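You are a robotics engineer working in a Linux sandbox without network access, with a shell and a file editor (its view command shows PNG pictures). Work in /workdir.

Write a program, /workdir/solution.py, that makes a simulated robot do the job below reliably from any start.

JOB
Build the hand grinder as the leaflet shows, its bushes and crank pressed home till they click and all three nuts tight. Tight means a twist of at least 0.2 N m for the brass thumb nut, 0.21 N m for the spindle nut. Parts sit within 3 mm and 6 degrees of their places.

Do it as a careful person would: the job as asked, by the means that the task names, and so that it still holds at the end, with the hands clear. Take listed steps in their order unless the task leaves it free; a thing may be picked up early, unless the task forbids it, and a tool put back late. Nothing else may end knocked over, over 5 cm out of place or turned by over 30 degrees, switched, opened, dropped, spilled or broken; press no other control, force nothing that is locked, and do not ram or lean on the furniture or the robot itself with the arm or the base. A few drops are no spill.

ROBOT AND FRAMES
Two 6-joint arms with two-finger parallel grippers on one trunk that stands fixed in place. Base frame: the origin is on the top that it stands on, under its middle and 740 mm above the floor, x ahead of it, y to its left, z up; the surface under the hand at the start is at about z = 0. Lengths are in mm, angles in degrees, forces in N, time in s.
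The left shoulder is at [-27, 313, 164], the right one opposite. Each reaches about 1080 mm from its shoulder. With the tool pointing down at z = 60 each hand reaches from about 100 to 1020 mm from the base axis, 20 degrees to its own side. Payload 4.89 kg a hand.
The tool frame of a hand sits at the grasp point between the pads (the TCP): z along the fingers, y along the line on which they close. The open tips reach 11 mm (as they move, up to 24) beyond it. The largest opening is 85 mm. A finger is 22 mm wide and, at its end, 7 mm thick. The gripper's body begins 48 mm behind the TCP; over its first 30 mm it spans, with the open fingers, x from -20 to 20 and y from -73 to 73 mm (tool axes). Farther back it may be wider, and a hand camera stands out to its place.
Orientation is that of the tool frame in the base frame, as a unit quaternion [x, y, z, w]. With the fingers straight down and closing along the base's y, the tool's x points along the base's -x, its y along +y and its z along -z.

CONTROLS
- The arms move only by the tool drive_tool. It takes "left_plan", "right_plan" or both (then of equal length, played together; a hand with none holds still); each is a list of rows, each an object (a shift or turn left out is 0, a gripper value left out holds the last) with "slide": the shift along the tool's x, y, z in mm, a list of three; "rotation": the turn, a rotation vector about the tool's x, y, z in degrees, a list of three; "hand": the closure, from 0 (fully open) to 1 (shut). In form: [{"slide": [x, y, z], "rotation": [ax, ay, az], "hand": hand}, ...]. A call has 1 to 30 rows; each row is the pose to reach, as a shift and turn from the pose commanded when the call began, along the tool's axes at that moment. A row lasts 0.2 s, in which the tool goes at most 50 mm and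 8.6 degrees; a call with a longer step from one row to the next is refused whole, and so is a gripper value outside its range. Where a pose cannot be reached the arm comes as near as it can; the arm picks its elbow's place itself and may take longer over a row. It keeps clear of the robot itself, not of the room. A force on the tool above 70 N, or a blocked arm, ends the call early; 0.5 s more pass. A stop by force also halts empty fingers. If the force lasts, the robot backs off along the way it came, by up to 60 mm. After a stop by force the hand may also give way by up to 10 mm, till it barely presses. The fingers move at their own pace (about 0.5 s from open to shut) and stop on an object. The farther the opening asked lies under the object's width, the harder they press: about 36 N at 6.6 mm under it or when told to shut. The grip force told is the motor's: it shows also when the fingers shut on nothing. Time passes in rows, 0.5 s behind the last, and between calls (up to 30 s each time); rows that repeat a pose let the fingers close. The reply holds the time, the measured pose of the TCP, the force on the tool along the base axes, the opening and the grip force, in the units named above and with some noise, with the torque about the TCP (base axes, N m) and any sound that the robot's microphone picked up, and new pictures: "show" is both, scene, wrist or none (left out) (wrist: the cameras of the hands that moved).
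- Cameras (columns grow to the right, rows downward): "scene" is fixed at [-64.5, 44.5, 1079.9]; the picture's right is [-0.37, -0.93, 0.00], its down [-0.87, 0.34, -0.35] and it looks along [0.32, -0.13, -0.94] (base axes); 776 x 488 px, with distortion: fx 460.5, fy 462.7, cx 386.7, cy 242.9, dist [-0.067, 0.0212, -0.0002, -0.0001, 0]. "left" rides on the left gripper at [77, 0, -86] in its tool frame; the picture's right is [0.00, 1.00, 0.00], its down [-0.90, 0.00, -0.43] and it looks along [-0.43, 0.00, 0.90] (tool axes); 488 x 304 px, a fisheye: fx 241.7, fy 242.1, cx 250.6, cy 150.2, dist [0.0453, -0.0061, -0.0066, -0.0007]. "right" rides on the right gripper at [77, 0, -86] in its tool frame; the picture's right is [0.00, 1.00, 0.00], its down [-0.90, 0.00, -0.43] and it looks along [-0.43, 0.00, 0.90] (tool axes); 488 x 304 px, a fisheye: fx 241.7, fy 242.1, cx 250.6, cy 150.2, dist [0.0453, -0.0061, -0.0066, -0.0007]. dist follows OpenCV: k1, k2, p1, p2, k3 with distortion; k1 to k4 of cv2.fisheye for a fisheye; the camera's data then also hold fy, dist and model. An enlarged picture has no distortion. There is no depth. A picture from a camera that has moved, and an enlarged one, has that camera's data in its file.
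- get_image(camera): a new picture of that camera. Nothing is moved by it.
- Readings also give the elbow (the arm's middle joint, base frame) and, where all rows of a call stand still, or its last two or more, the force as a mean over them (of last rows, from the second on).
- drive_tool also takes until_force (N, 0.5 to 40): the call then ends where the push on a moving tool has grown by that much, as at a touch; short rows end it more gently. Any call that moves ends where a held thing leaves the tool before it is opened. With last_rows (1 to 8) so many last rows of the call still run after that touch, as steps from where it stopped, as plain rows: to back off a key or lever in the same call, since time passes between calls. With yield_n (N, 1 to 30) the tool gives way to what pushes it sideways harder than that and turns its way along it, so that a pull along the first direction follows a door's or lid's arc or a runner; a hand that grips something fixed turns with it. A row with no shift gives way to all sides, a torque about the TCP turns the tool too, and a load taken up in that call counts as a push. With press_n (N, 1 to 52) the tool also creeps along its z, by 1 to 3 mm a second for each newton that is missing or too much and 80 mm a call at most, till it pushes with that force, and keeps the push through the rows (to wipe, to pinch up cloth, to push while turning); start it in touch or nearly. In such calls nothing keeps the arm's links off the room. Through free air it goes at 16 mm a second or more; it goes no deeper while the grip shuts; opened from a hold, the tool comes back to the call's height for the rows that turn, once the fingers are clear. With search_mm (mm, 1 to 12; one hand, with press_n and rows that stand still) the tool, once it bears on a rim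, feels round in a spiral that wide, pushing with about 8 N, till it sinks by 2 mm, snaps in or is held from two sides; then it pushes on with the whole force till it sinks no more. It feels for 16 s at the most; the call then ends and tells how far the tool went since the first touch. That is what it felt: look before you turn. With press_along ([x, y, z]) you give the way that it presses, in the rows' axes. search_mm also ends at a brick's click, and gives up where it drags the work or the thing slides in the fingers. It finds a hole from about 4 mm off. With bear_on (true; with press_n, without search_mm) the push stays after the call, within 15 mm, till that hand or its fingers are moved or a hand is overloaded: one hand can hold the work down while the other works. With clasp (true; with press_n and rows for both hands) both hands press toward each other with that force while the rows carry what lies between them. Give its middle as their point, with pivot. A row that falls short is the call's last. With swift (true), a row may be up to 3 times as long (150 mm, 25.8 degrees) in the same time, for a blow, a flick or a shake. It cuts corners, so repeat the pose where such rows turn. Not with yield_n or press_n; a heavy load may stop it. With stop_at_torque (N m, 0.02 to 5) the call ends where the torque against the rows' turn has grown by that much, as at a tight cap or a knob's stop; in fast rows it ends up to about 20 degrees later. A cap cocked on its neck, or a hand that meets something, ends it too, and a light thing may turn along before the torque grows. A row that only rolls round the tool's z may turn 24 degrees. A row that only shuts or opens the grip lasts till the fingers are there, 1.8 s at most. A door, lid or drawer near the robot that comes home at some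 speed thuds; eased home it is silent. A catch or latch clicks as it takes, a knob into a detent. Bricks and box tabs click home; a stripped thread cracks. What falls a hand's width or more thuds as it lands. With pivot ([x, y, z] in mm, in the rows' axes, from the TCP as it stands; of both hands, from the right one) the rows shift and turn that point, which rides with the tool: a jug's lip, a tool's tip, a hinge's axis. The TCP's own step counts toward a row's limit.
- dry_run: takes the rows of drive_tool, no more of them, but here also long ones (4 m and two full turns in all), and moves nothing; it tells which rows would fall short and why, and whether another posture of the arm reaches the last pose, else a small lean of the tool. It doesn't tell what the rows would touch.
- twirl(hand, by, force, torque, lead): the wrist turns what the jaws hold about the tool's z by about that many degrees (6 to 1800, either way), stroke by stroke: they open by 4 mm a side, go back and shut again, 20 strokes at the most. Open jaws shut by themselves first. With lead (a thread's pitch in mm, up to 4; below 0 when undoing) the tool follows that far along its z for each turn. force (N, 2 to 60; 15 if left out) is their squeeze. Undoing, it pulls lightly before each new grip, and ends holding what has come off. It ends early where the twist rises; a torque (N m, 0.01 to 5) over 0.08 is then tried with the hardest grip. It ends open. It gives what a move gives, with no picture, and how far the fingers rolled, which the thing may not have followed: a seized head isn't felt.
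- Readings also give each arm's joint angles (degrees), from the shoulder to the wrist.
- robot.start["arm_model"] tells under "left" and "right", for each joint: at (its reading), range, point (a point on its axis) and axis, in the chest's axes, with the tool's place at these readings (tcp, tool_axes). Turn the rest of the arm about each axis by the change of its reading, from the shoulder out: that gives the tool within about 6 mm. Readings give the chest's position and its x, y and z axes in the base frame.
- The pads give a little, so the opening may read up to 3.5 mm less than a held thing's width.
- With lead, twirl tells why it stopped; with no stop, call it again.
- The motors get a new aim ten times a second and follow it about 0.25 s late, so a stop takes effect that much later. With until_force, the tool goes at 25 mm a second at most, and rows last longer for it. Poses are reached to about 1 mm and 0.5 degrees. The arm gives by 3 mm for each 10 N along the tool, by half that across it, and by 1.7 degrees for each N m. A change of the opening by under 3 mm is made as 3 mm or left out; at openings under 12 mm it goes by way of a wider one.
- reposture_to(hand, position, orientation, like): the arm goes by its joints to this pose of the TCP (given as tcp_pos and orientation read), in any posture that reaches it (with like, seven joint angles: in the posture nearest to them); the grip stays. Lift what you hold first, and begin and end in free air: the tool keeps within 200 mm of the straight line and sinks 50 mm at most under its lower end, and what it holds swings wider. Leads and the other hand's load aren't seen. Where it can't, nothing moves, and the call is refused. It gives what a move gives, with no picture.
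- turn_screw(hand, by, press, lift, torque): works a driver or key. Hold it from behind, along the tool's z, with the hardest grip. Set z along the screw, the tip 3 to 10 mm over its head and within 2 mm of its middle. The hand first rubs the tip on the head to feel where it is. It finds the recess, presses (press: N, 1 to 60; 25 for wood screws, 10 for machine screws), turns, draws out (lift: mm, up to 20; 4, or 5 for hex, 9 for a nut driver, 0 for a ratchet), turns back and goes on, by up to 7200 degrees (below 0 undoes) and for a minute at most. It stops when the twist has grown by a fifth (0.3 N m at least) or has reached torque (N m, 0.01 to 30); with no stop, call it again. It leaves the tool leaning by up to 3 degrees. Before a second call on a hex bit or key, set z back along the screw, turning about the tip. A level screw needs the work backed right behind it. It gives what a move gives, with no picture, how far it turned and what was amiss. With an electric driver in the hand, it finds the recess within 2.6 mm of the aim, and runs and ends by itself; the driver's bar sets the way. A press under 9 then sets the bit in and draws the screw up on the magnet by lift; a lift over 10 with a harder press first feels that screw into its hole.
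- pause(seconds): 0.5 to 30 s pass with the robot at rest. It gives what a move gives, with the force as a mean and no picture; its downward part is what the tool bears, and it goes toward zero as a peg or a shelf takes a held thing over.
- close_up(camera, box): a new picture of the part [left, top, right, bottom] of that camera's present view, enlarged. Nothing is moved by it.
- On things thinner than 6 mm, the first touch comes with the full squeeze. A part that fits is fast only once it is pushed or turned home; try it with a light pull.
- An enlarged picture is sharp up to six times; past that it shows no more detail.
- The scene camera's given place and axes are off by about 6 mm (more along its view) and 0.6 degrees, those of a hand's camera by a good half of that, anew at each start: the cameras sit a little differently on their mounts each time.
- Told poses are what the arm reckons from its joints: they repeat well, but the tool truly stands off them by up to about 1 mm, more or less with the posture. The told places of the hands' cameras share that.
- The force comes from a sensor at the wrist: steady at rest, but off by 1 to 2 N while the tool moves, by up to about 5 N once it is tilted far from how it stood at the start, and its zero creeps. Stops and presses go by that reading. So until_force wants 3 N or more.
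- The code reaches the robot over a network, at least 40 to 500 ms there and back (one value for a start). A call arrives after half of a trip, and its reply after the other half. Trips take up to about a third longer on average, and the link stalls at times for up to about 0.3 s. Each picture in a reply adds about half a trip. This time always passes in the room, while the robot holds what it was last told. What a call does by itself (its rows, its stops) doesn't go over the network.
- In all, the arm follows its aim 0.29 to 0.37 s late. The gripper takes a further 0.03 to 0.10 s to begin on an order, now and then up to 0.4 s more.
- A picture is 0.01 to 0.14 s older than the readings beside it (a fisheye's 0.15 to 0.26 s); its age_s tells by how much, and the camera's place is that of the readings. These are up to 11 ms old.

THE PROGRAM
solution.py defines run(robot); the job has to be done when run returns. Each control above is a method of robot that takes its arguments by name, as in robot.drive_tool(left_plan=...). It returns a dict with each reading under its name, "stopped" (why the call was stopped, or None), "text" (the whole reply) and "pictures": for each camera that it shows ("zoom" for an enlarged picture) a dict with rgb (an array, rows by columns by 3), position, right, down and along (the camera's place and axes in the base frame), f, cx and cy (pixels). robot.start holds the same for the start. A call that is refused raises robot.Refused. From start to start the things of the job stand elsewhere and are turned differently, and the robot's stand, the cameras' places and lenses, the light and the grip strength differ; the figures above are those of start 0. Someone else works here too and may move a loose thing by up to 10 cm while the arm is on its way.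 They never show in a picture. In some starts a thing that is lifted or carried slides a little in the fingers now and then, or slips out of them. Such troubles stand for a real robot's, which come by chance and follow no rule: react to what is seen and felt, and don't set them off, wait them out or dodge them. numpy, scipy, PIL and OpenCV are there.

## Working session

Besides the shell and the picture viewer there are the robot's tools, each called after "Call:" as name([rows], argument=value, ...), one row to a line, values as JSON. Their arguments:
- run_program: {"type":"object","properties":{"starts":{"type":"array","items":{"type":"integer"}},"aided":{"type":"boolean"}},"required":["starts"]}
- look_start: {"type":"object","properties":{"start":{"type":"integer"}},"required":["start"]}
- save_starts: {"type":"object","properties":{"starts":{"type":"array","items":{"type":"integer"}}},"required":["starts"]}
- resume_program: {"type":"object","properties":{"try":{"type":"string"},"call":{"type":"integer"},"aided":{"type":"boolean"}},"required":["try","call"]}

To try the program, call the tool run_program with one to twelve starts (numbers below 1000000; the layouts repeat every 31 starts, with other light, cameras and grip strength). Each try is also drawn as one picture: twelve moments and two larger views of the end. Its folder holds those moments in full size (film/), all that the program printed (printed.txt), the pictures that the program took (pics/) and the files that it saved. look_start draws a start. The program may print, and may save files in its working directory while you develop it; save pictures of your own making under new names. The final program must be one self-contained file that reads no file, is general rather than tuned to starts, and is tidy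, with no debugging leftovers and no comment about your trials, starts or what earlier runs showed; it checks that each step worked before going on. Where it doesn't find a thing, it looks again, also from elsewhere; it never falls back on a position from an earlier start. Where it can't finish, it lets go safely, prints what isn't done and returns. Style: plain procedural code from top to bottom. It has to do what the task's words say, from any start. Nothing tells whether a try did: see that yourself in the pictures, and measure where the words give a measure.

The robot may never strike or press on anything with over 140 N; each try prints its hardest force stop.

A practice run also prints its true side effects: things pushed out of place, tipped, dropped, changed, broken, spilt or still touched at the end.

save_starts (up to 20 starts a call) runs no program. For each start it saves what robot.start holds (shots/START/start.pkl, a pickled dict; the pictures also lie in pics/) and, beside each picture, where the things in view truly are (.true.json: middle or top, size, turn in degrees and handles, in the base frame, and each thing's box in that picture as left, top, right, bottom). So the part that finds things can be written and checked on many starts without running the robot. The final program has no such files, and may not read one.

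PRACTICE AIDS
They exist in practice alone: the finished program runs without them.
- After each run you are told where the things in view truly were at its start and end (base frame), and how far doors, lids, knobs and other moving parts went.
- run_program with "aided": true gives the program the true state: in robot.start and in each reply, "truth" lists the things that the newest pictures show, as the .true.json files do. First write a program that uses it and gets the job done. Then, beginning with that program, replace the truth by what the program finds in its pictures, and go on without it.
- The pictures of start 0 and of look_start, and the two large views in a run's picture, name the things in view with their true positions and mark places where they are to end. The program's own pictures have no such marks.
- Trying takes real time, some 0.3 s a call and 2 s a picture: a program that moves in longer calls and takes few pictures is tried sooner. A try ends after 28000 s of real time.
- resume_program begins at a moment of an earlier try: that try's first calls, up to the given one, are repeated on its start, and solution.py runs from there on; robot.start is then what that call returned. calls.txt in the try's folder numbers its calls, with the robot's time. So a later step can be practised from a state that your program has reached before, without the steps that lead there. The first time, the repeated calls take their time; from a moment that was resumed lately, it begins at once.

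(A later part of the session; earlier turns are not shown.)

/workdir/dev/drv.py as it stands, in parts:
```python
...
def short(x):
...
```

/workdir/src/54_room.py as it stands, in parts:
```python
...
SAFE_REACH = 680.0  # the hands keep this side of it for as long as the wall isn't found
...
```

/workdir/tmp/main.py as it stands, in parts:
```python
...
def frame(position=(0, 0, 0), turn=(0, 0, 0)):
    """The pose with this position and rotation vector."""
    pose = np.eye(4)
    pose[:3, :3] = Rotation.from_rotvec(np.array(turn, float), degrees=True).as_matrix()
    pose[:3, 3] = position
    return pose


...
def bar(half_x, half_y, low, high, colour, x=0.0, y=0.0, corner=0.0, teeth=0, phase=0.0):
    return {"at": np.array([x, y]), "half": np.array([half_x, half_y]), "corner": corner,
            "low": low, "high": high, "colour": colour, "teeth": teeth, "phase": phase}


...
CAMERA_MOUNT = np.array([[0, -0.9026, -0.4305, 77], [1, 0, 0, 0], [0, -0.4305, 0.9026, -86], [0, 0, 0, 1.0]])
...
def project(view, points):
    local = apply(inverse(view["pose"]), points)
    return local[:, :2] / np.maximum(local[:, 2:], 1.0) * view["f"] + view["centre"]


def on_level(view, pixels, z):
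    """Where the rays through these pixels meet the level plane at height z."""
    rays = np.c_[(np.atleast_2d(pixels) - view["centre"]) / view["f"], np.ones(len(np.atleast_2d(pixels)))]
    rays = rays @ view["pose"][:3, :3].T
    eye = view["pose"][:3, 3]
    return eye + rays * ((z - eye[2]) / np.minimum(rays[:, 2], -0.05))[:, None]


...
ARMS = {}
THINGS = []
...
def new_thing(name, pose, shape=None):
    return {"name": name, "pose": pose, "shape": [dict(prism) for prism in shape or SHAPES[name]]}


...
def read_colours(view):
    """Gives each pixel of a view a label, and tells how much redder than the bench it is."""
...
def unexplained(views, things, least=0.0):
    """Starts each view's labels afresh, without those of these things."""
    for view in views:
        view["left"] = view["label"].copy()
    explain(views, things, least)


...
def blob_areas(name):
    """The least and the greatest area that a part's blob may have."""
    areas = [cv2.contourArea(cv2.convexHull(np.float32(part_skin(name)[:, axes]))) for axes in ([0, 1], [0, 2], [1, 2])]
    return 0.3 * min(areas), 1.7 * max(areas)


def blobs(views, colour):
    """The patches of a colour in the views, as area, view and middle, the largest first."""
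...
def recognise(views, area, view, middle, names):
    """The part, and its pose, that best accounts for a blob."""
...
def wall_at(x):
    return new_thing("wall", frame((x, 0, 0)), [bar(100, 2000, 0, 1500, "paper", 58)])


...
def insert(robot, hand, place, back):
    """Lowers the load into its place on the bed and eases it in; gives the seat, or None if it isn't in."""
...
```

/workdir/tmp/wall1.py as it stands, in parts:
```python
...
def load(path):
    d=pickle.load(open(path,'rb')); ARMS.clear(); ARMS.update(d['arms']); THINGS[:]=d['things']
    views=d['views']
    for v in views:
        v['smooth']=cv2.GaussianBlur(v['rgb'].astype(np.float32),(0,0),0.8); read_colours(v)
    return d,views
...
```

```bash
cd /workdir; cat src/52_find.py; sed -n 1,100p src/40_move.py
```

```text
# ------------------------------------------------------------------ telling things by colour and outline
# Hues are log ratios of red to green and of green to blue, taken against those of the bench.

HUES = {"wood": (0, 0), "brown": (0.17, 0.03), "grey": (-0.13, -0.21), "green": (-0.55, 0.02), "orange": (0.27, 0.33),
        "yellow": (0.03, 0.55), "pink": (0.2, -0.24), "red": (0.7, -0.1), "blue": (-0.5, -0.6)}
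LABELS = ["hidden", "shade", *HUES, "dark", "pale"]
PASSES_FOR = {
    "grey": {"grey": 1, "dark": 1, "pale": 1, "shade": 0},
    "dark": {"dark": 1, "grey": 0.7, "shade": 0.2},
    "pale": {"pale": 1, "grey": 0.9},
    "green": {"green": 1, "dark": 0},
    "orange": {"orange": 1, "brown": 0.1, "red": 0.3, "yellow": 0.1},
    "yellow": {"yellow": 1, "orange": 0.2, "wood": -0.6},
    "pink": {"pink": 1, "red": 0.3, "pale": 0.3, "brown": 0},
    "red": {"red": 1, "orange": 0.3, "pink": 0.3, "brown": 0},
    "wood": {"wood": 0.4, "brown": 0.5, "orange": 0.4},
}
WORTH = {colour: np.float32([{"hidden": 0, "wood": -1, "brown": -1, **passes}.get(label, -0.4) for label in LABELS])
         for colour, passes in PASSES_FOR.items()}
MAIN_COLOUR = {"bed": "green", "bridge": "green", "stone": "pink", "crank": "red", "drive gear": "yellow",
               "thumb nut": "yellow", "bush": "orange"}
# The ways a part can rest: its tilt, and its turn about its own axis before that.
RESTS = {
    "bed": [(0, 0)], "bush": [(0, 0), (76, 0), (180, 0)], "pinion": [(0, 0), (98, 0)],
    "double gear": [(0, 0), (32, 0), (90, 0), (125, 0)], "drive gear": [(0, 0), (47, 0), (90, 0), (120, 0)],
    "pillar": [(0, 0), (90, 0)], "bridge": [(0, 0), (90, 90)], "flange": [(0, 0), (90, 0)],
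    "thumb nut": [(0, 0), (90, 0), (180, 0)], "stone": [(0, 0), (90, 0)], "spindle nut": [(0, 0), (90, 0), (180, 0)],
    "tool rest": [(0, 0), (80, 0), (84, 90), (180, 0)],
    "crank": [(0, 0), (23, 0), (90, 87), (90, -87), (141, 180)],
}
ROUND = ("bush", "pinion", "double gear", "drive gear", "pillar", "flange", "thumb nut", "stone", "spindle nut")
RACK_TOP = 22.0


@lru_cache(maxsize=None)
def corners(half_x, half_y, corner, low, high):
    angles = (np.arange(16) + 0.5) * np.pi / 8
    out = np.c_[np.cos(angles), np.sin(angles)]
    ring = np.sign(out) * (half_x - corner, half_y - corner) + 1.01 * corner * out
    return np.vstack([at_height(ring, low), at_height(ring, high)])


def patches(view, shape, pose):
    """The colour and the outline in the picture of each prism of a shape, the farthest first."""
    local = inverse(view["pose"]) @ pose
    height = inverse(local)[2, 3]
    found = []
    for prism in sorted(solids(shape), key=lambda prism: -abs(prism["low"] + prism["high"] - 2 * height)):
        points = apply(local, corners(*prism["half"], prism["corner"], prism["low"], prism["high"]) + (*prism["at"], 0))
        if points[:, 2].max() > 5:
            pixels = points[:, :2] / np.maximum(points[:, 2:], 5) * view["f"] + view["centre"]
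            found.append((prism["colour"], cv2.convexHull(pixels.astype(np.float32))[:, 0]))
    return found


def fill(image, polygon, value, rim=0):
    polygon = np.rint(polygon * 8).astype(np.int32)
    cv2.fillConvexPoly(image, polygon, value, cv2.LINE_8, 3)
    if rim:
        cv2.polylines(image, [polygon], True, value, 2 * rim, cv2.LINE_8, 3)
    return image


def own_body(view):
    """Where the robot itself is in a view."""
    mask = np.zeros(view["rgb"].shape[:2], np.uint8)
    for shape, pose in view["blockers"]:
        for _, polygon in patches(view, shape, pose):
            fill(mask, polygon, 1, int(view["f"] / 40))
    for *middle, radius in view["balls"]:
        if apply(inverse(view["pose"]), middle)[2] > radius + 15:
            rim = middle + (radius + 15) * BALL
            fill(mask, cv2.convexHull(project(view, rim).astype(np.float32))[:, 0], 1)
    return mask > 0


def read_colours(view):
    """Gives each pixel of a view a label, and tells how much redder than the bench it is."""
    light = np.log(view["smooth"] + 6)
    tone = np.dstack([-np.diff(light, axis=2), light.mean(2)])
    robot, small = own_body(view), tone[2::4, 2::4]
    rows, columns = np.mgrid[2:tone.shape[0]:4, 2:tone.shape[1]:4]
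    ahead = on_level(view, np.c_[columns.ravel(), rows.ravel()], 0)[:, 0].reshape(rows.shape)
    bench = (ahead > -60) & (ahead < 680) & (small[..., 2] > 3.8) & ~robot[2::4, 2::4]
    woods = ARMS[view["hand"]]["woods"]
    woods += [np.median(small[bench], axis=0)] if bench.sum() > 500 else []
    wood = usual = np.float32(np.median(woods or [(0.16, 0.25, 4.9)], axis=0))
    for blur in (0, 0, 0, 18, 14):
        like = bench[..., None] * np.exp(-((small - wood)[..., :2] ** 2).sum(2, keepdims=True) / 0.07 ** 2)
        wood = whole = ((small * like).sum((0, 1)) + 20 * usual) / (like.sum() + 20)
        if blur:
            wood = ((cv2.GaussianBlur(small * like, (0, 0), blur) + 0.02 * whole)
                    / (cv2.GaussianBlur(like, (0, 0), blur)[..., None] + 0.02))
    view["redness"] = (tone - whole) @ np.float32([1, 0.4, 0])
    tone -= cv2.resize(wood, tone.shape[1::-1])
    hues = np.float32(list(HUES.values()))
    label = (2 + (tone[..., :2] @ hues.T - (hues ** 2).sum(1) / 2).argmax(2)).astype(np.uint8)
    grey, plain, light = label == LABELS.index("grey"), label <= LABELS.index("brown"), tone[..., 2]
    label[plain & (light < -0.7)] = LABELS.index("shade")
    label[grey & (light < -0.45) | plain & (light < -1.1)] = LABELS.index("dark")
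    label[grey & (light > 0.15) | plain & (light > 0.45)] = LABELS.index("pale")
    label[(tone[..., 0] < -0.11) & (tone[..., 1] > 0) & (light > 0.08) & plain] = LABELS.index("yellow")
    view["label"] = label * ~robot
    return view


def explain(views, things, least=0.0):
    """Strikes from the views' labels what these things account for with at least this worth."""
    for view in views:
        for thing in things:
            far = size(bulk(thing)[0] - view["pose"][:3, 3])
            for colour, polygon in patches(view, thing["shape"], thing["pose"]):
                if (polygon.max(0) > 0).all() and (polygon.min(0) < view["left"].shape[::-1]).all():
                    mask = fill(np.zeros_like(view["left"]), polygon, 1, int(view["slack"] * view["f"] / far) + 2) > 0
                    if colour in WORTH:
                        mask &= WORTH[colour][view["left"]] >= least
                    view["left"][mask] = 0


def unexplained(views, things, least=0.0):
    """Starts each view's labels afresh, without those of these things."""
    for view in views:
        view["left"] = view["label"].copy()
    explain(views, things, least)


def likeness(view, shape, pose, shifts, cell):
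    """For each shift of a shape, the area that the view bears out less what it denies; and the shape's area there."""
    middle = apply(pose, [*shape[0]["at"], shape[0]["high"]])
    depth = apply(inverse(view["pose"]), middle)[2]
    pixels = project(view, middle + np.vstack([np.zeros(3), np.eye(3)]))
    if depth < 40 or np.abs(pixels[0] - np.array(view["left"].shape[::-1]) / 2).max() > 0.6 * max(view["left"].shape):
        return np.zeros(len(shifts)), 1.0
    parts = patches(view, shape, pose)
    spread = np.vstack([polygon for _, polygon in parts])
    cell *= max(1, np.ptp(spread, axis=0).max() * depth / view["f"] / 110)
    scale = depth / view["f"] / cell
    moves = shifts @ (pixels[1:] - pixels[0]) * scale
    slack = round(view["slack"] / cell)
    margin, low = int(np.abs(moves).max()) + slack + 2, np.floor(spread.min(0) * scale) - 4
    extent = (np.ceil(spread.max(0) * scale) + 5 - low).astype(int)
    colours = list(dict.fromkeys(colour for colour, _ in parts))
    drawn = np.zeros(extent[::-1], np.uint8)
    for colour, polygon in parts:
        middle = polygon.mean(0)
        inward = 0.5 / np.maximum(np.hypot(*(polygon - middle).T)[:, None], 1e-6)
        fill(drawn, polygon * scale - (polygon - middle) * inward - low, 1 + colours.index(colour))
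    rim = (cv2.dilate(drawn, np.ones((7, 7))) > 0) & (cv2.dilate(drawn, np.ones((3, 3))) == 0)
    label = cv2.warpAffine(view["left"], np.c_[np.eye(2) * scale, margin - low], tuple(extent + 2 * margin),
                           flags=cv2.INTER_NEAREST)
    worth = [WORTH[colour] for colour in colours]
    layers = [(values, drawn == 1 + k) for k, values in enumerate(worth)]
    layers.append((-np.float32(np.max(worth, axis=0) > 0.6), rim))
    scores = sum(cv2.matchTemplate(values[label], np.float32(mask), cv2.TM_CCORR) for values, mask in layers)
    scores = 0.85 * cv2.dilate(scores, np.ones((2 * slack + 1,) * 2)) + 0.15 * scores
    return sample(scores, (moves + margin)[None])[0] * cell ** 2, np.count_nonzero(drawn) * cell ** 2


@lru_cache(maxsize=None)
def shift_grid(reach, heights, step):
    steps = np.arange(-int(reach / step), int(reach / step) + 1) * step
    return np.array([(x, y, z) for z in heights for x in steps for y in steps if np.hypot(x, y) <= reach])


def compare(views, name, pose, reach, heights=(0,), cell=1.2):
    """A guess at a part, shifted to where it agrees best with the views, and how sure the best two views make it."""
    shifts = shift_grid(round(reach), heights, cell)
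    scores, areas = zip(*[likeness(view, SHAPES[name], pose, shifts, cell) for view in views])
    best = sum(scores).argmax()
    shares = sorted(score[best] / area for score, area in zip(scores, areas) if score.any())
    return {"name": name, "pose": frame(shifts[best]) @ pose, "score": sum(scores)[best],
            "sure": np.mean(shares[-2:] or 0) + min(shares + [0]) / 2}


def turned_to_fit(views, guess, axes, angles, heights=(0,)):
    """Turns a guess about its middle for as long as it gets better."""
    guess = compare(views, guess["name"], guess["pose"], 4, heights)
    for angle in angles:
        middle = apply(guess["pose"], part_skin(guess["name"]).mean(0))
        for axis in axes:
            turns = [frame(middle, side * angle * np.array(axis)) @ frame(-middle) for side in (-1, 1)]
            guess = max([guess] + [compare(views, guess["name"], turn @ guess["pose"], 4, heights) for turn in turns],
                        key=lambda guess: guess["score"])
    return guess


def resting(name, tilt, spin):
    """The pose of a part that rests on the bench in this way, with its middle over the origin."""
    pose = frame(turn=(0, tilt, 0)) @ frame(turn=(0, 0, spin))
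    points = apply(pose, part_skin(name))
    return frame(-np.r_[points[:, :2].mean(0), points[:, 2].min()]) @ pose


@lru_cache(maxsize=None)
def resting_poses(name):
    """All the poses in which a part may rest over the origin, and the height of its middle in each."""
    poses = []
    for tilt, spin in RESTS[name]:
        for yaw in range(0, 360, 360 if name in ROUND and tilt % 180 == 0 else 20):
            poses.append(frame(turn=(0, 0, yaw)) @ resting(name, tilt, spin))
    return [(pose, apply(pose, part_skin(name))[:, 2].mean()) for pose in poses]


@lru_cache(maxsize=None)
def blob_areas(name):
    """The least and the greatest area that a part's blob may have."""
    areas = [cv2.contourArea(cv2.convexHull(np.float32(part_skin(name)[:, axes]))) for axes in ([0, 1], [0, 2], [1, 2])]
    return 0.3 * min(areas), 1.7 * max(areas)


def blobs(views, colour):
    """The patches of a colour in the views, as area, view and middle, the largest first."""
    found = []
    for view in views:
        mask = cv2.morphologyEx(np.uint8(WORTH[colour][view["left"]] > 0.6), cv2.MORPH_CLOSE, np.ones((5, 5)))
        _, _, stats, middles = cv2.connectedComponentsWithStats(mask)
        pixel = apply(inverse(view["pose"]), on_level(view, middles, 20))[:, 2] / view["f"]
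        areas = stats[:, cv2.CC_STAT_AREA] * pixel ** 2
        found += [(area, view, middle) for area, middle in zip(areas[1:], middles[1:]) if area > 100]
    return sorted(found, key=lambda blob: -blob[0])


def floors(spot, *but):
    """The heights of the level faces that may bear a part at a spot."""
    return [0.0] + [thing["pose"][2, 3] + thing["shape"][0]["high"] for thing in standing(*but)
                    if thing["name"] in ("rack", "bed", "bridge", "stone", "flange") and thing["pose"][2, 2] > 0.99
                    and flat_distance(thing["shape"][0], apply(inverse(thing["pose"]), spot)[:2]) < 20]


def levels(spot, *but):
    """The heights at which a part may rest or lean at a spot."""
    return tuple(range(0, int(min(1.5 * max(floors(spot, *but)), 30)) + 1, 2))


def underside(name, pose):
    return apply(pose, part_skin(name))[:, 2].min()


def grounded(name, pose):
    return raised(pose, -underside(name, pose))


def merit(guess):
    """A guess's score, with a preference for upright parts."""
    return guess["score"] - 0.08 * abs(guess["score"]) * (guess["pose"][2, 2] < 0.99)


def recognise(views, area, view, middle, names):
    """The part, and its pose, that best accounts for a blob."""
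    heights = levels(on_level(view, middle, 20)[0])
    guesses = [compare([view], name, frame(on_level(view, middle, height + heights[-1] / 2)[0] * (1, 1, 0)) @ pose,
                       area ** 0.5 / 4 + 3 + heights[-1] / 4 + 35 * (name == "bed"), heights[::5], 2.4)
               for name in names for pose, height in resting_poses(name)]
    guesses.sort(key=lambda guess: -guess["score"])
    if guesses[0]["sure"] < 0.25:
        return guesses[0]
    likely = guesses[:8]
    for name in names:
        likely += [guess for guess in guesses if guess["name"] == name and guess["pose"][2, 2] > 0.99][:2]
    guesses = [compare(views, guess["name"], grounded(guess["name"], guess["pose"]), 14 + heights[-1] / 2, heights, 1.8)
               for guess in likely]
    guesses.sort(key=merit, reverse=True)
    best = guesses[:3 if guesses[0]["sure"] > 0.2 else 1]
    return max((turned_to_fit(views, guess, [UP], (10, 5, 2)) for guess in best), key=merit)


def find_parts(views, names, within):
    """The parts of these names that the views' labels still show, at places for which within is true."""
    found = []
    for colour in dict.fromkeys([*MAIN_COLOUR.values(), "grey"]):
        kinds = [name for name in names if MAIN_COLOUR.get(name, "grey") == colour]
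        for area, view, middle in blobs(views, colour) if kinds else ():
            fitting = [name for name in kinds if blob_areas(name)[0] < area < blob_areas(name)[1]]
            around = cv2.getRectSubPix(WORTH[colour][view["left"]], (9 + int(area ** 0.5 / 2),) * 2, tuple(middle))
            if fitting and (around > 0.6).sum() > 12 and within(on_level(view, middle, 20)[0]):
                guess = recognise(views, area, view, middle, fitting)
                thing = {**new_thing(guess["name"], guess["pose"]), "sure": guess["sure"]}
                if guess["sure"] > 0.4 and within(bulk(thing)[0]):
                    found.append(thing)
                    explain(views, [thing])
    return found


# ------------------------------------------------------------------ keeping clear
# A thing is a dict with a name, a shape and a pose. A load is a thing and its pose in the tool frame.

ARMS = {}
THINGS = []
MAST = {"name": "mast", "pose": np.eye(4),
        "shape": [rod(46, 0, 60, "grey", -5), bar(100, 28, 60, 120, "grey", -50), bar(70, 34, 120, 900, "grey", -85)]}
FEET = {"name": "feet", "pose": np.eye(4), "shape": [rod(76, 0, 110, "grey", *foot(hand)[:2]) for hand in SIDE]}
AMPLE = 30.0


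class Trouble(Exception):
    """A step can't be done."""


class Slipped(Exception):
    """A part has left the fingers."""


@lru_cache(maxsize=None)
def hand_skin(gap):
    return np.vstack([skin(hand_shape(gap)[2:], 5), skin(hand_shape(gap)[:2] + WRIST_SHAPE, 11)])


@lru_cache(maxsize=None)
def part_skin(name):
    return skin(SHAPES[name], 5)


def bulk(thing):
    """The middle and the radius of a ball round a thing."""
    if "ball" not in thing:
        low = np.min([np.r_[p["at"] - p["half"], p["low"]] for p in thing["shape"]], axis=0)
        high = np.max([np.r_[p["at"] + p["half"], p["high"]] for p in thing["shape"]], axis=0)
        thing["ball"] = (low + high) / 2, size(high - low) / 2
    return apply(thing["pose"], thing["ball"][0]), thing["ball"][1]


def room_at(points, radii, things):
    """The least distance between balls and things, up to AMPLE."""
    least, radii = AMPLE, np.broadcast_to(radii, len(points))
    low, high = points.min(0) - radii.max() - AMPLE, points.max(0) + radii.max() + AMPLE
    for thing in things:
        middle, radius = bulk(thing)
        if size(np.clip(middle, low, high) - middle) < radius:
            near = ((points - middle) ** 2).sum(1) < (radius + radii + least) ** 2
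            if near.any():
                local = apply(inverse(thing["pose"]), points[near])
                least = min(least, (distance(thing["shape"], local) - radii[near]).min())
    return least


def named(name):
    return [thing for thing in THINGS if thing["name"] == name]


def standing(*but):
    """The things that no hand holds, without these."""
    left_out = list(but) + [arm["load"][0] for arm in ARMS.values() if arm["load"]]
    return [thing for thing in THINGS if not any(thing is other for other in left_out)]


def hand_points(tool, gap, load=None):
    points = hand_skin(round(gap))
    return apply(tool, np.vstack([points, apply(load[1], part_skin(load[0]["name"]))]) if load else points)


def lowest(tool, gap, load=None):
    return hand_points(tool, gap, load)[:, 2].min()


def arm_balls(hand, tool):
    """An arm with its hand as balls."""
    round_hand = np.c_[apply(tool, [(0, 0, -10), (0, 0, -90), (60, 0, -100), (0, 0, -150)]), [60, 75, 45, 45]]
    return np.vstack([links(hand, posture(hand, tool)), round_hand])


def swings_freely(hand, swing):
    """Whether the shoulder's housing passes all things as the arm swings there, or at least comes no nearer."""
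    angles = np.radians(np.linspace(posture(hand, ARMS[hand]["aim"])[0], swing, 40) - 90 * SIDE[hand])
    middles = foot(hand) + at_height(HOUSING_ASIDE * np.c_[np.cos(angles), np.sin(angles)], SHOULDER)
    least = room_at(middles, HOUSING, standing())
    return least > 0 or least > room_at(middles[:1], HOUSING, standing()) - 1


def arm_room(hand, tool, other=None):
    """How far an arm keeps from its limits, itself, the other arm and the things; below 0 it can't go there."""
    stance = posture(hand, tool)
    lift, bend, tip, stretch = joints(stance)
    spare = min(160 - abs(stance[0]), 90 + lift, 105 - lift, 157.5 - bend, tip + 60, 265 - tip,
                65 - abs(stance[4]), 168 - abs(stance[5]))
    least = min(stance[1] - 110, 2 * (808 - stretch), 3 * spare)
    if least < 0:
        return least
    if not swings_freely(hand, stance[0]):
        return -np.inf
    balls, points = links(hand, stance), apply(tool, hand_skin(60)[::12])
    mine = np.vstack([balls, np.c_[points, np.zeros(len(points))]])
```

```bash
cd /workdir; cat > dev/t_feet.py <<'E'
import sys; sys.path.insert(0,'/workdir/dev')
import lib, pickle, numpy as np, cv2, glob
d=pickle.load(open(sys.argv[1],'rb'))
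vs=d['views'][:9]
ims=[]
for v in vs:
    im=v['rgb'][...,::-1].copy()
    p=lib.project(v,np.array([[220,-366,24.],[220,-366,60.],[200,-401,80.]]))
    for q in p:
        if np.abs(q).max()<5000: cv2.circle(im,tuple(int(x) for x in q),4,(255,0,0),1)
    print(v['hand'],im.shape,np.round(v['pose'][:3,3]),np.round(p).tolist())
    ims.append(cv2.resize(im,(640,400)))
while len(ims)%3: ims.append(ims[0]*0)
cv2.imwrite('tmp/a.png',np.vstack([np.hstack(ims[i:i+3]) for i in range(0,len(ims),3)]))
E
ls runs/059_start211/s*.pkl; python dev/t_feet.py runs/059_start211/s86.pkl
```

```text
runs/059_start211/s101.pkl
runs/059_start211/s143.pkl
runs/059_start211/s86.pkl
runs/059_start211/s92.pkl
runs/059_start211/s939.pkl
left (488, 488, 3) [310. -31. 432.] [[-57.0, 9.0], [-90.0, -1.0], [-162.0, -35.0]]
right (488, 488, 3) [ 340. -456.  407.] [[333.0, -34.0], [345.0, -50.0], [312.0, -95.0]]
left (488, 488, 3) [129. 224. 458.] [[57.0, 581.0], [40.0, 612.0], [2.0, 643.0]]
right (488, 488, 3) [ 267. -457.  453.] [[308.0, 204.0], [314.0, 202.0], [292.0, 183.0]]
left (488, 488, 3) [-214.  202.  347.] [[578.0, 104.0], [601.0, 84.0], [647.0, 79.0]]
right (488, 488, 3) [ 200. -201.  453.] [[133.0, 249.0], [123.0, 250.0], [89.0, 235.0]]
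left (488, 488, 3) [570. 160. 470.] [[534.0, 356.0], [554.0, 370.0], [584.0, 389.0]]
right (488, 488, 3) [ -48. -139.  446.] [[210.0, 282.0], [208.0, 296.0], [183.0, 304.0]]
left (488, 488, 3) [192. 814. 347.] [[231.0, -62.0], [231.0, -79.0], [238.0, -94.0]]
```

View /workdir/tmp/a.png

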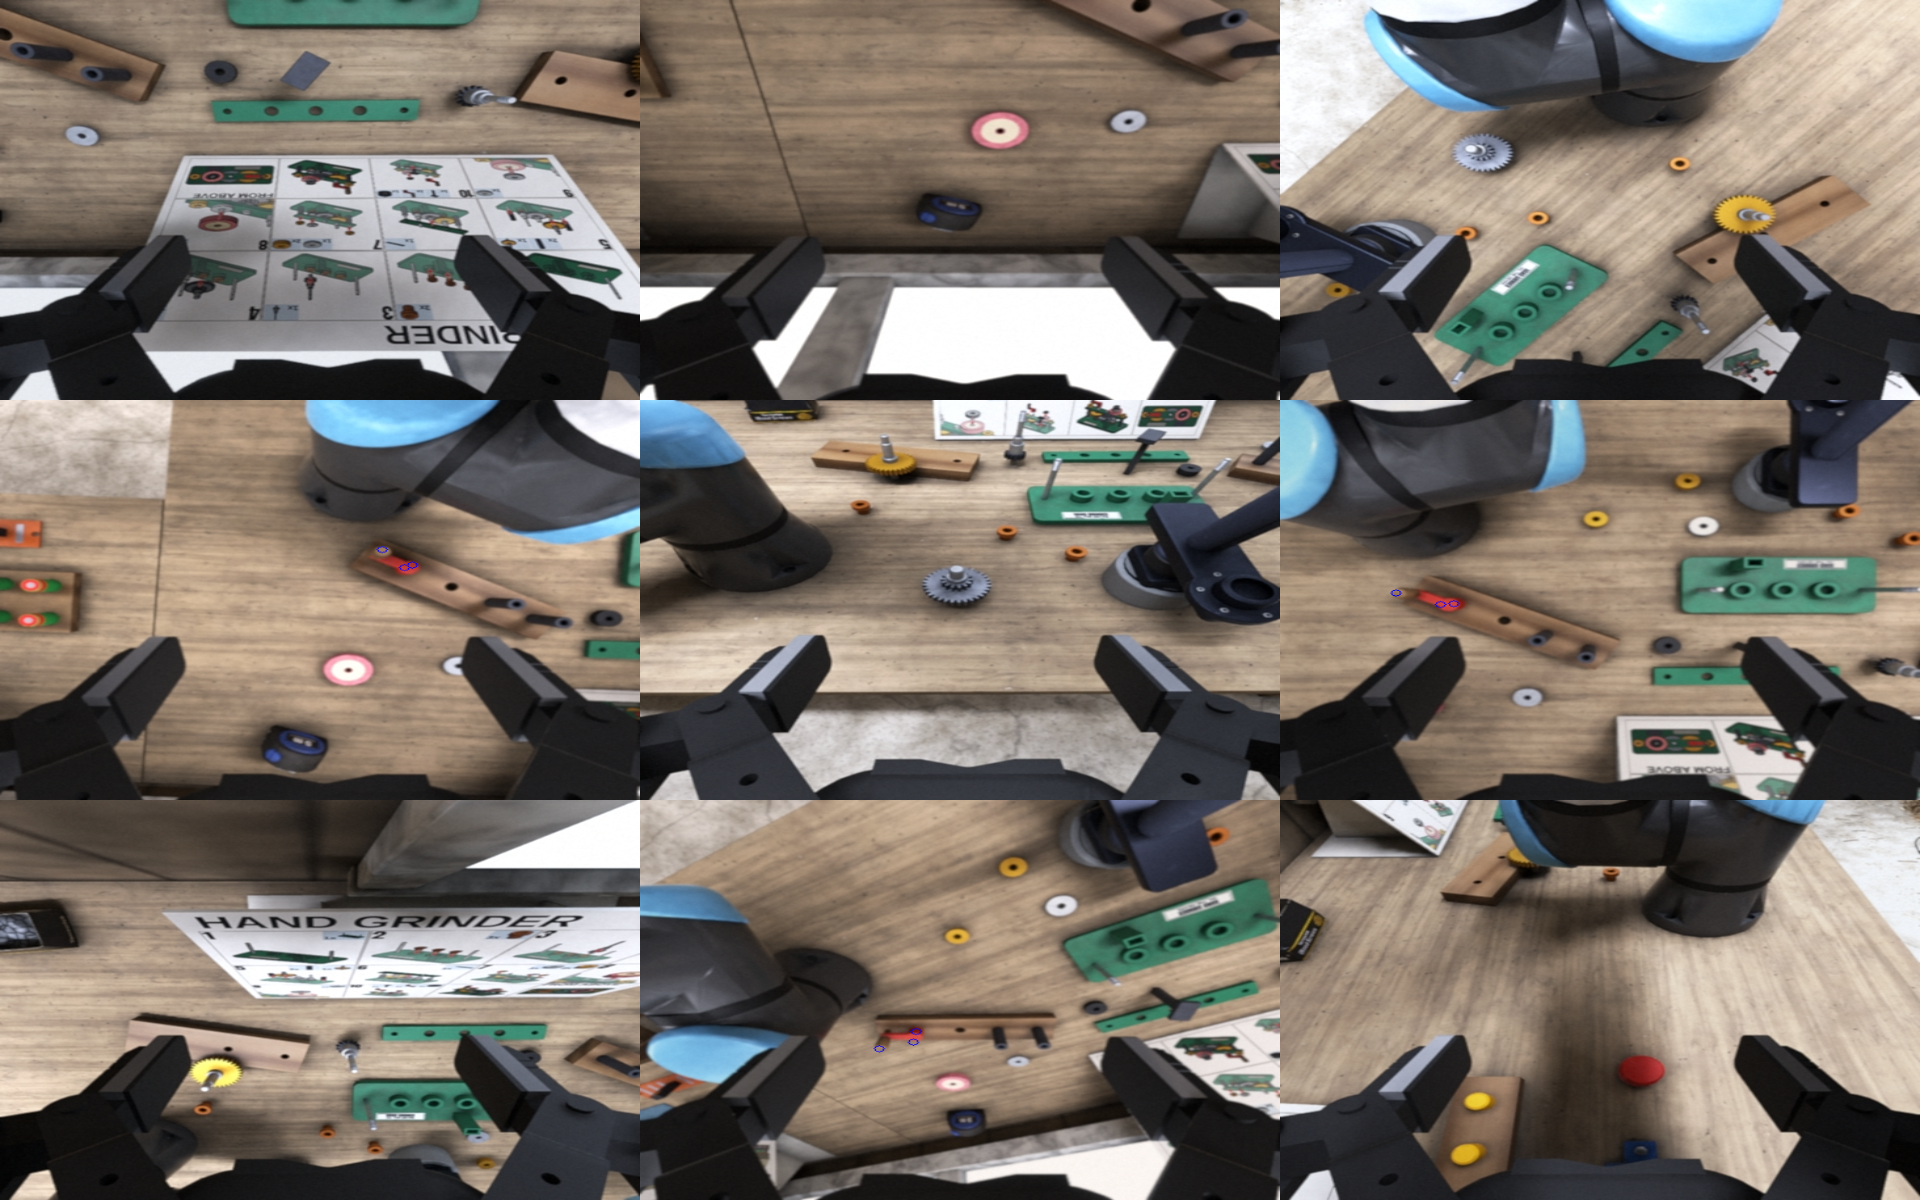

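```bash
cd /workdir; cat dev/sand.py dev/lib.py; grep -n "def look" -A32 src/30_fit.py src/40_move.py src/50_measure.py | head -70; grep -n "def wake" -A20 src/*.py | cut -c1-160
```

```text
import sys; sys.path.insert(0,'/workdir/dev')
import drv, lib, pickle
from lib import *
from drv import log, P
def setup(robot,path):
    d=pickle.load(open(path,'rb')); ARMS.clear(); ARMS.update(d['arms']); THINGS[:]=d['things']; TO_DO[:]=d['todo']
    st=pickle.load(open('/workdir/shots/12/start.pkl','rb'))
    for h in SIDE: ARMS[h].update(lens=st['pictures'][h],load=None)
    if robot:
        take_readings(robot.pause(seconds=0.5))
        for a in ARMS.values(): a['aim']=a['tool']
def tell(robot,*names):
    robot.truth={}
    for c in('scene','left','right'): robot.get_image(camera=c)
    print([(t['name'],t['centre'],t['yaw'],t['tilt']) for t in robot.truth.values() if any(w in t['name'] for w in names)])
def state(h):
    a=ARMS[h]; return f"{h} {P(a['tool'])} gap {a['gap']} F{a['force']} T{a['torque']}"
SWEEP=[rod(33,6,46,'grey'),rod(60,46,60,'grey'),rod(78,60,145,'grey'),rod(104,112,170,'grey'),rod(45,170,285,'grey')]
def plan(cands,nut_tools,things):
    out=[]
    for h in SIDE:
        o=OTHER[h]
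        ns=sorted(nut_tools,key=lambda t:abs(posture(o,t)[5]))[0]
        far=tool_of(o,np.array([SIDE[o]*80,420,610,0,0,0]))
        for tag,tool,gap in cands:
            room=min(room_at(hand_points(backed(tool,b),gap),0,things) for b in(0,15,30,60))
            if room<0.5: continue
            own=arm_room(h,tool,far)
            if own<0: continue
            a,b=links(h,posture(h,tool)),links(o,posture(o,ns))
            ll=(cdist(a[:,:3],b[:,:3])-a[:,3:]-b[:,3]).min()
            out.append((round(min(room,6)*3+min(own,30)+min(ll,60),1),h,tag,round(room,1),round(own),round(ll),tool,ns,gap))
    return sorted(out,key=lambda x:-x[0])
def options(mode):
    bed=named('bed')[0]; nut=bed['pose']@frame((46,0,122.5))
    nut_tools=[nut@frame(turn=(0,0,y))@grip_pose(8,30.6,0) for y in ANY]
    things=standing(*named('spindle nut'))+[new_thing('sweep',raised(nut,-7),SWEEP)]
    if mode=='stone': c=[((y,p,f),bed['pose']@frame((46,0,91),(0,0,y))@grip_pose(f,56,p,7.5),62) for y in ANY for p in(62,76,90,-62,-76,-90) for f in(2,6)]
    if mode=='trap': c=[((y,p,f),bed['pose']@frame((-92,0,81),(0,0,y))@grip_pose(f,26.6,p),34) for y in(0,180) for p in(0,6,-6) for f in(5,7)]
    if mode=='handle': c=[((y,p,f),bed['pose']@frame((-86,0,98),(0,0,y))@grip_pose(f,18,p),28) for y in ANY for p in(0,25,-25,50,-50) for f in(34,)]
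    return plan(c,nut_tools,things)
def experiment(robot,mode):
    setup(robot,'/workdir/runs/034_start12/c629.pkl')
    tell(robot,'bed','crank','spindle','stone','gear','rest')
    for t in named('spindle nut'): forget(t)
    _,h,tag,room,own,ll,tool,ns,gap=options(mode)[0]; o=OTHER[h]; print(h,tag,room,own,ll)
    spot=[ns[:3,3]]
    THINGS.append(new_thing('spindle nut',named('bed')[0]['pose']@frame((46,0,122.5))))
    make_way(robot,h,spot); make_way(robot,o,spot)
    set_gap(robot,o,39); print(travel(robot,o,backed(ns,24)), go_straight(robot,o,ns,5,until_force=8))
    set_gap(robot,h,gap)
    ar=lib.arm_room; far=tool_of(o,np.array([SIDE[o]*80,420,610,0,0,0]))
    if not travel(robot,h,backed(tool,90)):
        lib.arm_room=lambda hand,t,other=None: ar(hand,t,far)
        print('coarse check skipped',travel(robot,h,backed(tool,90)))
    print(robot.dry_run(**{h+'_plan':rows_to(h,line(ARMS[h]['aim'],tool,10))})['text'][:200])
    print(go_straight(robot,h,tool,5,until_force=8),state(h),apart(ARMS[h]['tool'],tool))
    set_gap(robot,h,0,4); print(state(h))
    for k in range(4):
        r=take_readings(robot.twirl(hand=o,by=1800,force=15,torque=0.3,lead=1.25))
        print([l for l in r['text'].split('\n') if l.startswith(('stop','fingers','heard'))],state(o),state(h))
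        tell(robot,'bed','crank','spindle','stone')
        if 'stopped' in r['text']: break
    for c in('scene',h,o): robot.get_image(camera=c)
def probe(robot,o,sign,steps):
    set_gap(robot,o,0,4); out=[]
    for k in range(steps):
        take_readings(robot.drive_tool(**{o+'_plan':[{'rotation':[0,0,sign*1.0]}]*4})); a=ARMS[o]
        out.append((round(heading(a['tool'][:2,0]),1),float(a['torque'][2])))
        if sign>0 and abs(a['torque'][2])>0.34: break
    print(out); a['aim']=a['tool']; set_gap(robot,o,45,4)
def verify(robot):
    experiment(robot,'stone'); o='left'; ARMS[o]['aim']=ARMS[o]['tool']
    probe(robot,o,1,10); tell(robot,'spindle','stone')
    probe(robot,o,-1,25); tell(robot,'spindle','stone')
def harder(robot):
    import io,contextlib
    with contextlib.redirect_stdout(io.StringIO()): experiment(robot,'stone')
    o='left'; tell(robot,'spindle','stone')
    for tq in (0.3,0.4,0.5,0.65,0.8):
        r=take_readings(robot.twirl(hand=o,by=1800,force=15,torque=tq,lead=1.25))
        print(tq,[l for l in r['text'].split('\n') if l.startswith(('stop','fingers','heard','strokes'))],state('right'))
        tell(robot,'spindle','stone','bed')
        if 'rose' not in r['text']: break
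def feel(robot):
    setup(robot,'/workdir/runs/034_start12/'+FIRST)
    part=inspect(robot,named('bridge')[0]); h='left'
    best=None
    for flip in (0,180):
        pose=part['pose']@frame(turn=(0,0,flip)); grip=frame((-69,0,0))@grip_pose(1.2,32,0)
        c=stance_cost(h,pose@grip,44,standing(part),parking('right',[pose[:3,3]])[0])
        if best is None or c<best[0]: best=(c,pose,grip)
    print(take(robot,part,{'hand':h,'pose':best[1],'grip':best[2],'width':32,'back':32,'seats':[best[1]]}))
    go_straight(robot,h,raised(ARMS[h]['aim'],60),8)
    def probe(tip,yaw,tag):
        pose=frame((*tip[:2],0),(0,0,yaw))@frame((-107,0,0))
        pts=apply(pose,[(x,y,9.8) for x in np.arange(-20,107.1,3) for y in(-16,-8,0,8,16)])
        B=links('right',posture('right',ARMS['right']['tool']))[4:]
        d=cdist(pts[:,:2],B[:,:2]); zs=np.where(d<B[:,3],B[:,2]-np.sqrt(np.maximum(B[:,3]**2-d**2,0)),999); pred=min(zs.min(),tip[2]+40)
        z=tip[2]; tool=raised(pose,z-9.8)@inverse(ARMS[h]['load'][1])
        far=frame(turn=(0,0,yaw))[:3,0]*-40
        ar=lib.arm_room; lib.arm_room=lambda hand,t,other=None: ar(hand,t,tool_of('right',np.array([-115,420,610,0,0,0])))
        ok=tag!=(205,0) or travel(robot,h,frame(far)@tool); lib.arm_room=ar
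        if not ok: print(tag,'no way'); return
        go_straight(robot,h,frame(far)@tool,15,until_force=8)
        if go_straight(robot,h,tool,8,until_force=4): print(tag,'touch on the way in',ARMS[h]['load'][0]['pose'][:3,3]-pose[:3,3])
        else:
            take_readings(robot.pause(seconds=0.5)); t0=ARMS[h]['torque']; f0=ARMS[h]['force']
            for k in range(40):
                r=drive(robot,h,rows_to(h,[raised(tool,1.5*k)]*2))
                if size(ARMS[h]['torque']-t0)>0.12 or r['stopped'] or z+1.5*k>pred+6: break
            print(tag,'top at',round(apply(ARMS[h]['load'][0]['pose'],(107,0,9.8))[2],1),'model',round(zs.min(),1),np.round(ARMS[h]['torque']-t0,2),r['stopped'],flush=True)
            go_straight(robot,h,tool,8)
        go_straight(robot,h,frame(far)@tool,15)
    print(travel(robot,'right',tool_of('right',np.array([-45,400,610,0,0,0]))),joints(posture('right',ARMS['right']['aim'])))
    ahead,aside=arm_axes('right',-45); yaw=heading(-aside)
    for a,b in ((205,0),(195,0),(185,0),(175,0),(160,0),(140,0),(110,0),(130,45),(130,-45),(130,65),(130,-65)):
        probe(foot('right')+a*aside+b*ahead+(0,0,68),yaw,(a,b))
FIRST=sorted((f.split('/')[-1] for f in glob.glob('/workdir/runs/034_start12/c*.pkl')),key=lambda f:int(f[1:-4]))[0]
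import glob,sys,pickle,time,os
_src=''.join(open(f).read() for f in sorted(glob.glob('/workdir/src/*.py')))
open('/workdir/tmp/main.py','w').write(_src)
exec(compile(_src,'/workdir/tmp/main.py','exec'))
np.set_printoptions(suppress=True,linewidth=200,precision=3)
def mkview(p,pose,tool=None,gap=85):
    rgb=p['rgb']
    log=cv2.GaussianBlur(rgb.astype(np.float32),(0,0),0.8)
    return {'rgb':rgb,'smooth':log,'pose':pose,'f':p['f'],'centre':np.array([p['cx'],p['cy']]),'faint':0.035,'blockers':[(hand_shape(gap),tool)] if tool is not None else [],'tool':tool}
def T_of(t,R):
    T=np.eye(4);T[:3,:3]=R;T[:3,3]=t;return T
def draw(view,items,scale=2,crop=None,gamma=0.7):
    im=cv2.resize((255*(view['rgb'][:,:,::-1]/255.)**gamma).astype(np.uint8),None,fx=scale,fy=scale,interpolation=cv2.INTER_CUBIC)
    allp=[]
    for shape,pose,others in items:
        pts,tan=edges(view,shape,pose,others)
        if not len(pts): continue
        px,n=pixels_and_normals(view,apply(pose,pts),tan@pose[:3,:3].T)
        off,tr=nearest_edges(view,px,n,1.2); allp.append(px)
        for q,t in zip(px,tr):
            c=((q+.5)*scale-.5)
            cv2.circle(im,(int(c[0]*16),int(c[1]*16)),12,(0,255,255) if t>.4 else (255,0,255),-1,cv2.LINE_AA,4)
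    if crop and allp:
        a=np.vstack(allp); c=((a.min(0)+a.max(0))/2*scale).astype(int); w=int((a.max(0)-a.min(0)).max()*scale/2)+20
        im=cv2.copyMakeBorder(im,w,w,w,w,0)[c[1]:c[1]+2*w,c[0]:c[0]+2*w]; im=cv2.resize(im,(crop,crop),interpolation=cv2.INTER_AREA)
    return im
def tile(ims,cols,name='/workdir/tmp/a.png'):
    H=max(i.shape[0] for i in ims);W=max(i.shape[1] for i in ims)
    ims=[cv2.copyMakeBorder(i,0,H-i.shape[0],0,W-i.shape[1],0) for i in ims]
    while len(ims)%cols: ims.append(ims[0]*0)
    cv2.imwrite(name,np.vstack([np.hstack(ims[i:i+cols]) for i in range(0,len(ims),cols)]))
src/40_move.py:310:def look(robot, hand, spot=None, radius=0.0):
src/40_move.py-311-    """An enlarged picture of a ball round a spot, or of all before the fingers."""
src/40_move.py-312-    arm = ARMS[hand]
src/40_move.py-313-    lens, pose = arm["lens"], arm["tool"] @ arm["mount"]
src/40_move.py-314-    middle, half = np.array([lens["cx"], 152.0]), 152.0
src/40_move.py-315-    if spot is not None:
src/40_move.py-316-        ray = apply(inverse(pose), spot)
src/40_move.py-317-        off_axis = np.arctan2(size(ray[:2]), ray[2])
src/40_move.py-318-        middle = (lens["cx"], lens["cy"]) + lens["f"] * off_axis * ray[:2] / max(size(ray[:2]), 1e-6)
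src/40_move.py-319-        half = np.clip(lens["f"] * np.arctan2(radius, size(ray)), 41, 152)
src/40_move.py-320-    middle = np.clip(middle, half, np.array(lens["rgb"].shape[1::-1]) - half)
src/40_move.py-321-    box = [int(round(edge)) for edge in (*(middle - half), *(middle + half))]
src/40_move.py-322-    picture = robot.close_up(camera=hand, box=box)["pictures"]["zoom"]
src/40_move.py-323-    return {"rgb": picture["rgb"], "smooth": cv2.GaussianBlur(picture["rgb"].astype(np.float32), (0, 0), 0.8),
src/40_move.py-324-            "pose": pose, "f": picture["f"], "centre": np.array([picture["cx"], picture["cy"]]), "faint": 0.035,
src/40_move.py-325-            "hand": hand, "tool": arm["tool"], "blockers": [(hand_shape(arm["gap"]), arm["tool"])],
src/40_move.py-326-            "balls": body(hand, arm["tool"], ARMS[OTHER[hand]]["tool"]), "slack": arm["slack"]}
src/40_move.py-327-
src/40_move.py-328-
src/40_move.py-329-def viewpoint(spot, far, yaw, slant, above=0.0):
src/40_move.py-330-    """The tool pose whose camera sees a spot from so far, slanted from the vertical, so many degrees above its axis."""
src/40_move.py-331-    tool = pointing_down((0, 0, 0), yaw, 25.5 + above - slant)
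src/40_move.py-332-    camera = tool @ CAMERA_MOUNT
src/40_move.py-333-    ray = camera[:3, :3] @ (0, -np.sin(np.radians(above)), np.cos(np.radians(above)))
src/40_move.py-334-    return frame(np.asarray(spot) - far * ray - camera[:3, 3]) @ tool
src/40_move.py-335-
src/40_move.py-336-
src/40_move.py-337-def effort(hand, tool):
src/40_move.py-338-    """About how many rows it takes the arm to get to a pose."""
src/40_move.py-339-    change = posture(hand, tool) - posture(hand, ARMS[hand]["aim"])
src/40_move.py-340-    return size(change / (5, 45, 45, 8, 8, 8))
src/40_move.py-341-
src/40_move.py-342-
src/40_move.py:351:def wake(robot):
src/40_move.py-352-    """Starts afresh from what the robot tells at the start."""
src/40_move.py-353-    THINGS.clear()
src/40_move.py-354-    for hand in SIDE:
src/40_move.py-355-        ARMS[hand] = {"mount": CAMERA_MOUNT, "lens": robot.start["pictures"][hand], "load": None, "slack": 4.0,
src/40_move.py-356-                      "woods": []}
src/40_move.py-357-    take_readings(robot.start)
src/40_move.py-358-    for arm in ARMS.values():
src/40_move.py-359-        arm["aim"] = arm["tool"]
```

```bash
cd /workdir; cat > dev/t_feet2.py <<'E'
import sys; sys.path.insert(0,'/workdir/dev')
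import lib, pickle, numpy as np, cv2, glob
from lib import *
from drv import short
d=pickle.load(open(sys.argv[1],'rb'))
ARMS.update(d['arms'])
for a in ARMS.values(): a['woods']=[]
vs=d['views'][:4]
for v in vs:
    v['smooth']=cv2.GaussianBlur(v['rgb'].astype(np.float32),(0,0),0.8); v['pose']=v['tool']@CAMERA_MOUNT; v['slack']=4; read_colours(v)
THINGS[:]=[new_thing("unknown", frame(), [bar(300, 2000, 0, 275, "paper", 630)]), wall_at(SAFE_REACH)]
unexplained(vs,[])
print(blob_areas('crank'))
for area,view,middle in blobs(vs,'red'):
    g=recognise(vs,area,view,middle,['crank'])
    print(round(area),np.round(on_level(view,middle,20)[0]),short(g),g['score'])
    THINGS.append(new_thing('rack',frame((*on_level(view,middle,20)[0][:2],0)),[bar(50,50,0,22,'wood')]))
    g=recognise(vs,area,view,middle,['crank']); print('  with rack',short(g),g['score']); THINGS.pop()
E
python dev/t_feet2.py runs/059_start211/s86.pkl; python dev/t_feet2.py runs/059_start180/s88.pkl; cat src/54_room.py
```

```text
(325.72220053930823, 3768.6401884945426)
1069 [ 211. -366.   20.] crank(216.6,-351.7,22.9 t141.0 y-110)s0.34 1041.2401123046875
  with rack crank(217.9,-354.8,36.9 t141.0 y-110)s0.34 1032.038818359375
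282 [ 337. -786.   20.] crank(338.4,-791.9,0.0 t0.0 y130)s0.18 534.9339599609375
  with rack crank(336.8,-791.5,22.9 t141.0 y65)s0.20 734.1470947265625
263 [ 272. -786.   20.] crank(288.6,-798.0,0.0 t0.0 y140)s0.23 397.68036
  with rack crank(272.5,-790.4,0.0 t0.0 y60)s0.37 558.7200927734375
147 [ 557. -155.   20.] crank(571.5,-178.7,0.0 t0.0 y120)s0.04 48.57548
  with rack crank(574.0,-137.3,22.9 t141.0 y-140)s0.04 71.55862
(325.72220053930823, 3768.6401884945426)
948 [ 213. -373.   20.] crank(217.8,-359.4,22.9 t141.0 y-112)s0.70 1061.1361083984375
  with rack crank(217.1,-358.7,22.9 t141.0 y-110)s0.70 1061.6649169921875
377 [ 337. -785.   20.] crank(328.6,-801.4,0.0 t0.0 y60)s0.23 379.8418
  with rack crank(335.0,-784.4,10.0 t0.0 y132)s0.16 468.5577697753906
359 [ 273. -786.   20.] crank(273.2,-792.2,-0.0 t0.0 y63)s0.35 504.5760498046875
  with rack crank(274.1,-792.3,-0.0 t0.0 y63)s0.34 497.85693359375
216 [ 336. -836.   20.] crank(307.4,-866.6,10.9 t90.0 y70)s0.18 351.1168
  with rack crank(351.6,-857.1,22.9 t141.0 y140)s0.21 378.55115
147 [ 555. -164.   20.] crank(538.5,-137.4,10.9 t90.0 y-90)s0.03 44.656513
  with rack crank(575.8,-146.3,10.9 t90.0 y-90)s0.07 111.98723


# ------------------------------------------------------------------ the bench and what else stands on it

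CELL = 4.0
BENCH = np.stack(np.meshgrid(np.arange(-120, 840, CELL), np.arange(-1400, 1400, CELL), [0], indexing="ij"), -1)[:, :, 0]
LEAF = [bar(143, 214, -30, 3, "paper")]
SAFE_REACH = 680.0  # the hands keep this side of it for as long as the wall isn't found
RACK = [bar(124, 35, 0, RACK_TOP, "wood"), bar(105, 5, RACK_TOP, 36, "wood")]


def seen_at(view, image, points):
    """What an image of a view holds at a grid of points; 0 outside it."""
    local = apply(inverse(view["pose"]), points)
    pixels = np.float32(local[..., :2] / np.maximum(local[..., 2:], 0.1) * view["f"] + view["centre"])
    return cv2.remap(image, pixels[..., 0], pixels[..., 1], cv2.INTER_NEAREST)


def votes(views, points):
    """For each of a grid of points, how many views see wood there and how many something else."""
    labels = np.array([seen_at(view, view["left"], points) for view in views])
    other = (labels > LABELS.index("brown")).sum(0)
    return (labels > 0).sum(0) - other, other


def best_rectangle(evidence, half, yaws):
    """The place on the bench where a rectangle stands out most from its surroundings, and by how much."""
    steps = np.arange(-65, 66) * CELL
    grid, best = np.stack(np.meshgrid(steps, steps, [0], indexing="ij"), -1)[:, :, 0], (-np.inf, None)
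    for yaw in yaws:
        outside = flat_distance(bar(*half, 0, 0, "wood"), apply(frame(turn=(0, 0, -yaw)), grid)[..., :2])
        inside, rim = (outside < 0) & (outside > -40), (outside > 2) & (outside < 20)
        scores = cv2.filter2D(np.float32(evidence), -1, inside / inside.sum() - rim / rim.sum(),
                              borderType=cv2.BORDER_CONSTANT)
        if scores.max() > best[0]:
            best = scores.max(), frame(BENCH.reshape(-1, 3)[scores.argmax()], (0, 0, yaw))
    return best


def find_wall(views):
    """How far ahead the bench ends at the wall: the nearest sharp change of colour that runs all along it."""
    strip = BENCH[BENCH[:, 0, 0] > 570]
    change, count = 0, 50
    for view in views:
        light = np.log(seen_at(view, view["smooth"], strip) + 20)
        seen = seen_at(view, view["label"], strip) > 0
        seen = seen[2:] & seen[:-2]
        change += (np.minimum(np.linalg.norm(light[2:] - light[:-2], axis=2), 0.4) * seen).sum(1)
        count += seen.sum(1)
    peaks, sizes = find_peaks(change / count, prominence=0.01)
    sharp = peaks[sizes["prominences"] > 0.6 * sizes["prominences"].max(initial=0.05)]
    return strip[1 + sharp[0], 0, 0] if len(sharp) else SAFE_REACH


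def find_leaflet(views, middle):
    """The two leaves of the leaflet, or else a block over all the bench where it may stand."""
    wood, other = votes(views, BENCH)
    behind = (np.abs(BENCH[..., 1] - middle) < 550) & (BENCH[..., 0] > 400)
    covered = np.where(other > 2 * wood, 1, -np.sign(wood)) * behind
    score, pose = best_rectangle(covered, (97, 210), np.arange(-30, 30.1, 1.5))
    if score < 0.6:
        return [new_thing("unknown", frame((680, middle, 0)), [bar(100, 400, 0, 275, "paper")])]
    return [new_thing("leaflet", pose @ frame((48 * side, 0, 132), (0, 70 * side, 0)), LEAF) for side in (-1, 1)]


def find_racks(views, middle):
    """The two wooden blocks, which are redder than the bench."""
    top = BENCH + (0, 0, RACK_TOP)
    labels = np.array([seen_at(view, view["label"], top) for view in views])
    plain = (labels > 0) & (labels <= LABELS.index("brown"))
    redness = sum(seen_at(view, view["redness"], top) * seen for view, seen in zip(views, plain))
    redness = np.clip(redness / ((labels > 0).sum(0) + 0.5), -0.01, 0.12)
    redness *= (np.abs(BENCH[..., 1] - middle) < 720) * (np.abs(BENCH[..., 0] - 350) < 310)
    racks = []
    for _ in range(2):
        yaw = heading(best_rectangle(redness, (120, 33), range(0, 180, 6))[1][:2, 0])
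        score, pose = best_rectangle(redness, (120, 33), yaw + np.arange(-4, 4.1))
        racks += [new_thing("rack", pose, RACK)] * bool(score > 0.02)
        redness[flat_distance(RACK[0], apply(inverse(pose), BENCH)[..., :2]) < 15] = 0
    return racks


def find_clutter(views, within):
    """Boxes round whatever the views show on the bench that isn't accounted for."""
    grid = BENCH[::2, ::2]
    heights, filled = np.zeros(grid.shape[:2]), within(grid)
    for z in range(4, 280, 12):
        wood, other = votes(views, grid + (0, 0, z))
        filled = filled & (other > 3 * wood) & (other > (z > 100))
        filled = cv2.morphologyEx(np.uint8(filled), cv2.MORPH_OPEN, np.ones((2, 2) if z > 4 else (3, 3))) > 0
        heights[filled] = z + 10
    count, labels = cv2.connectedComponents(np.uint8(heights > 0))
    boxes = []
    for patch in (labels == k for k in range(1, count)):
        middle, sides, yaw = cv2.minAreaRect(np.float32(grid[patch][:, :2] - CELL))
        box = bar(*np.divide(sides, 2) + 2 * CELL, 0, np.percentile(heights[patch], 85), "paper", corner=min(sides) / 4)
        boxes.append(new_thing("clutter", frame((*middle, 0), (0, 0, yaw)), [box]))
    return boxes
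```

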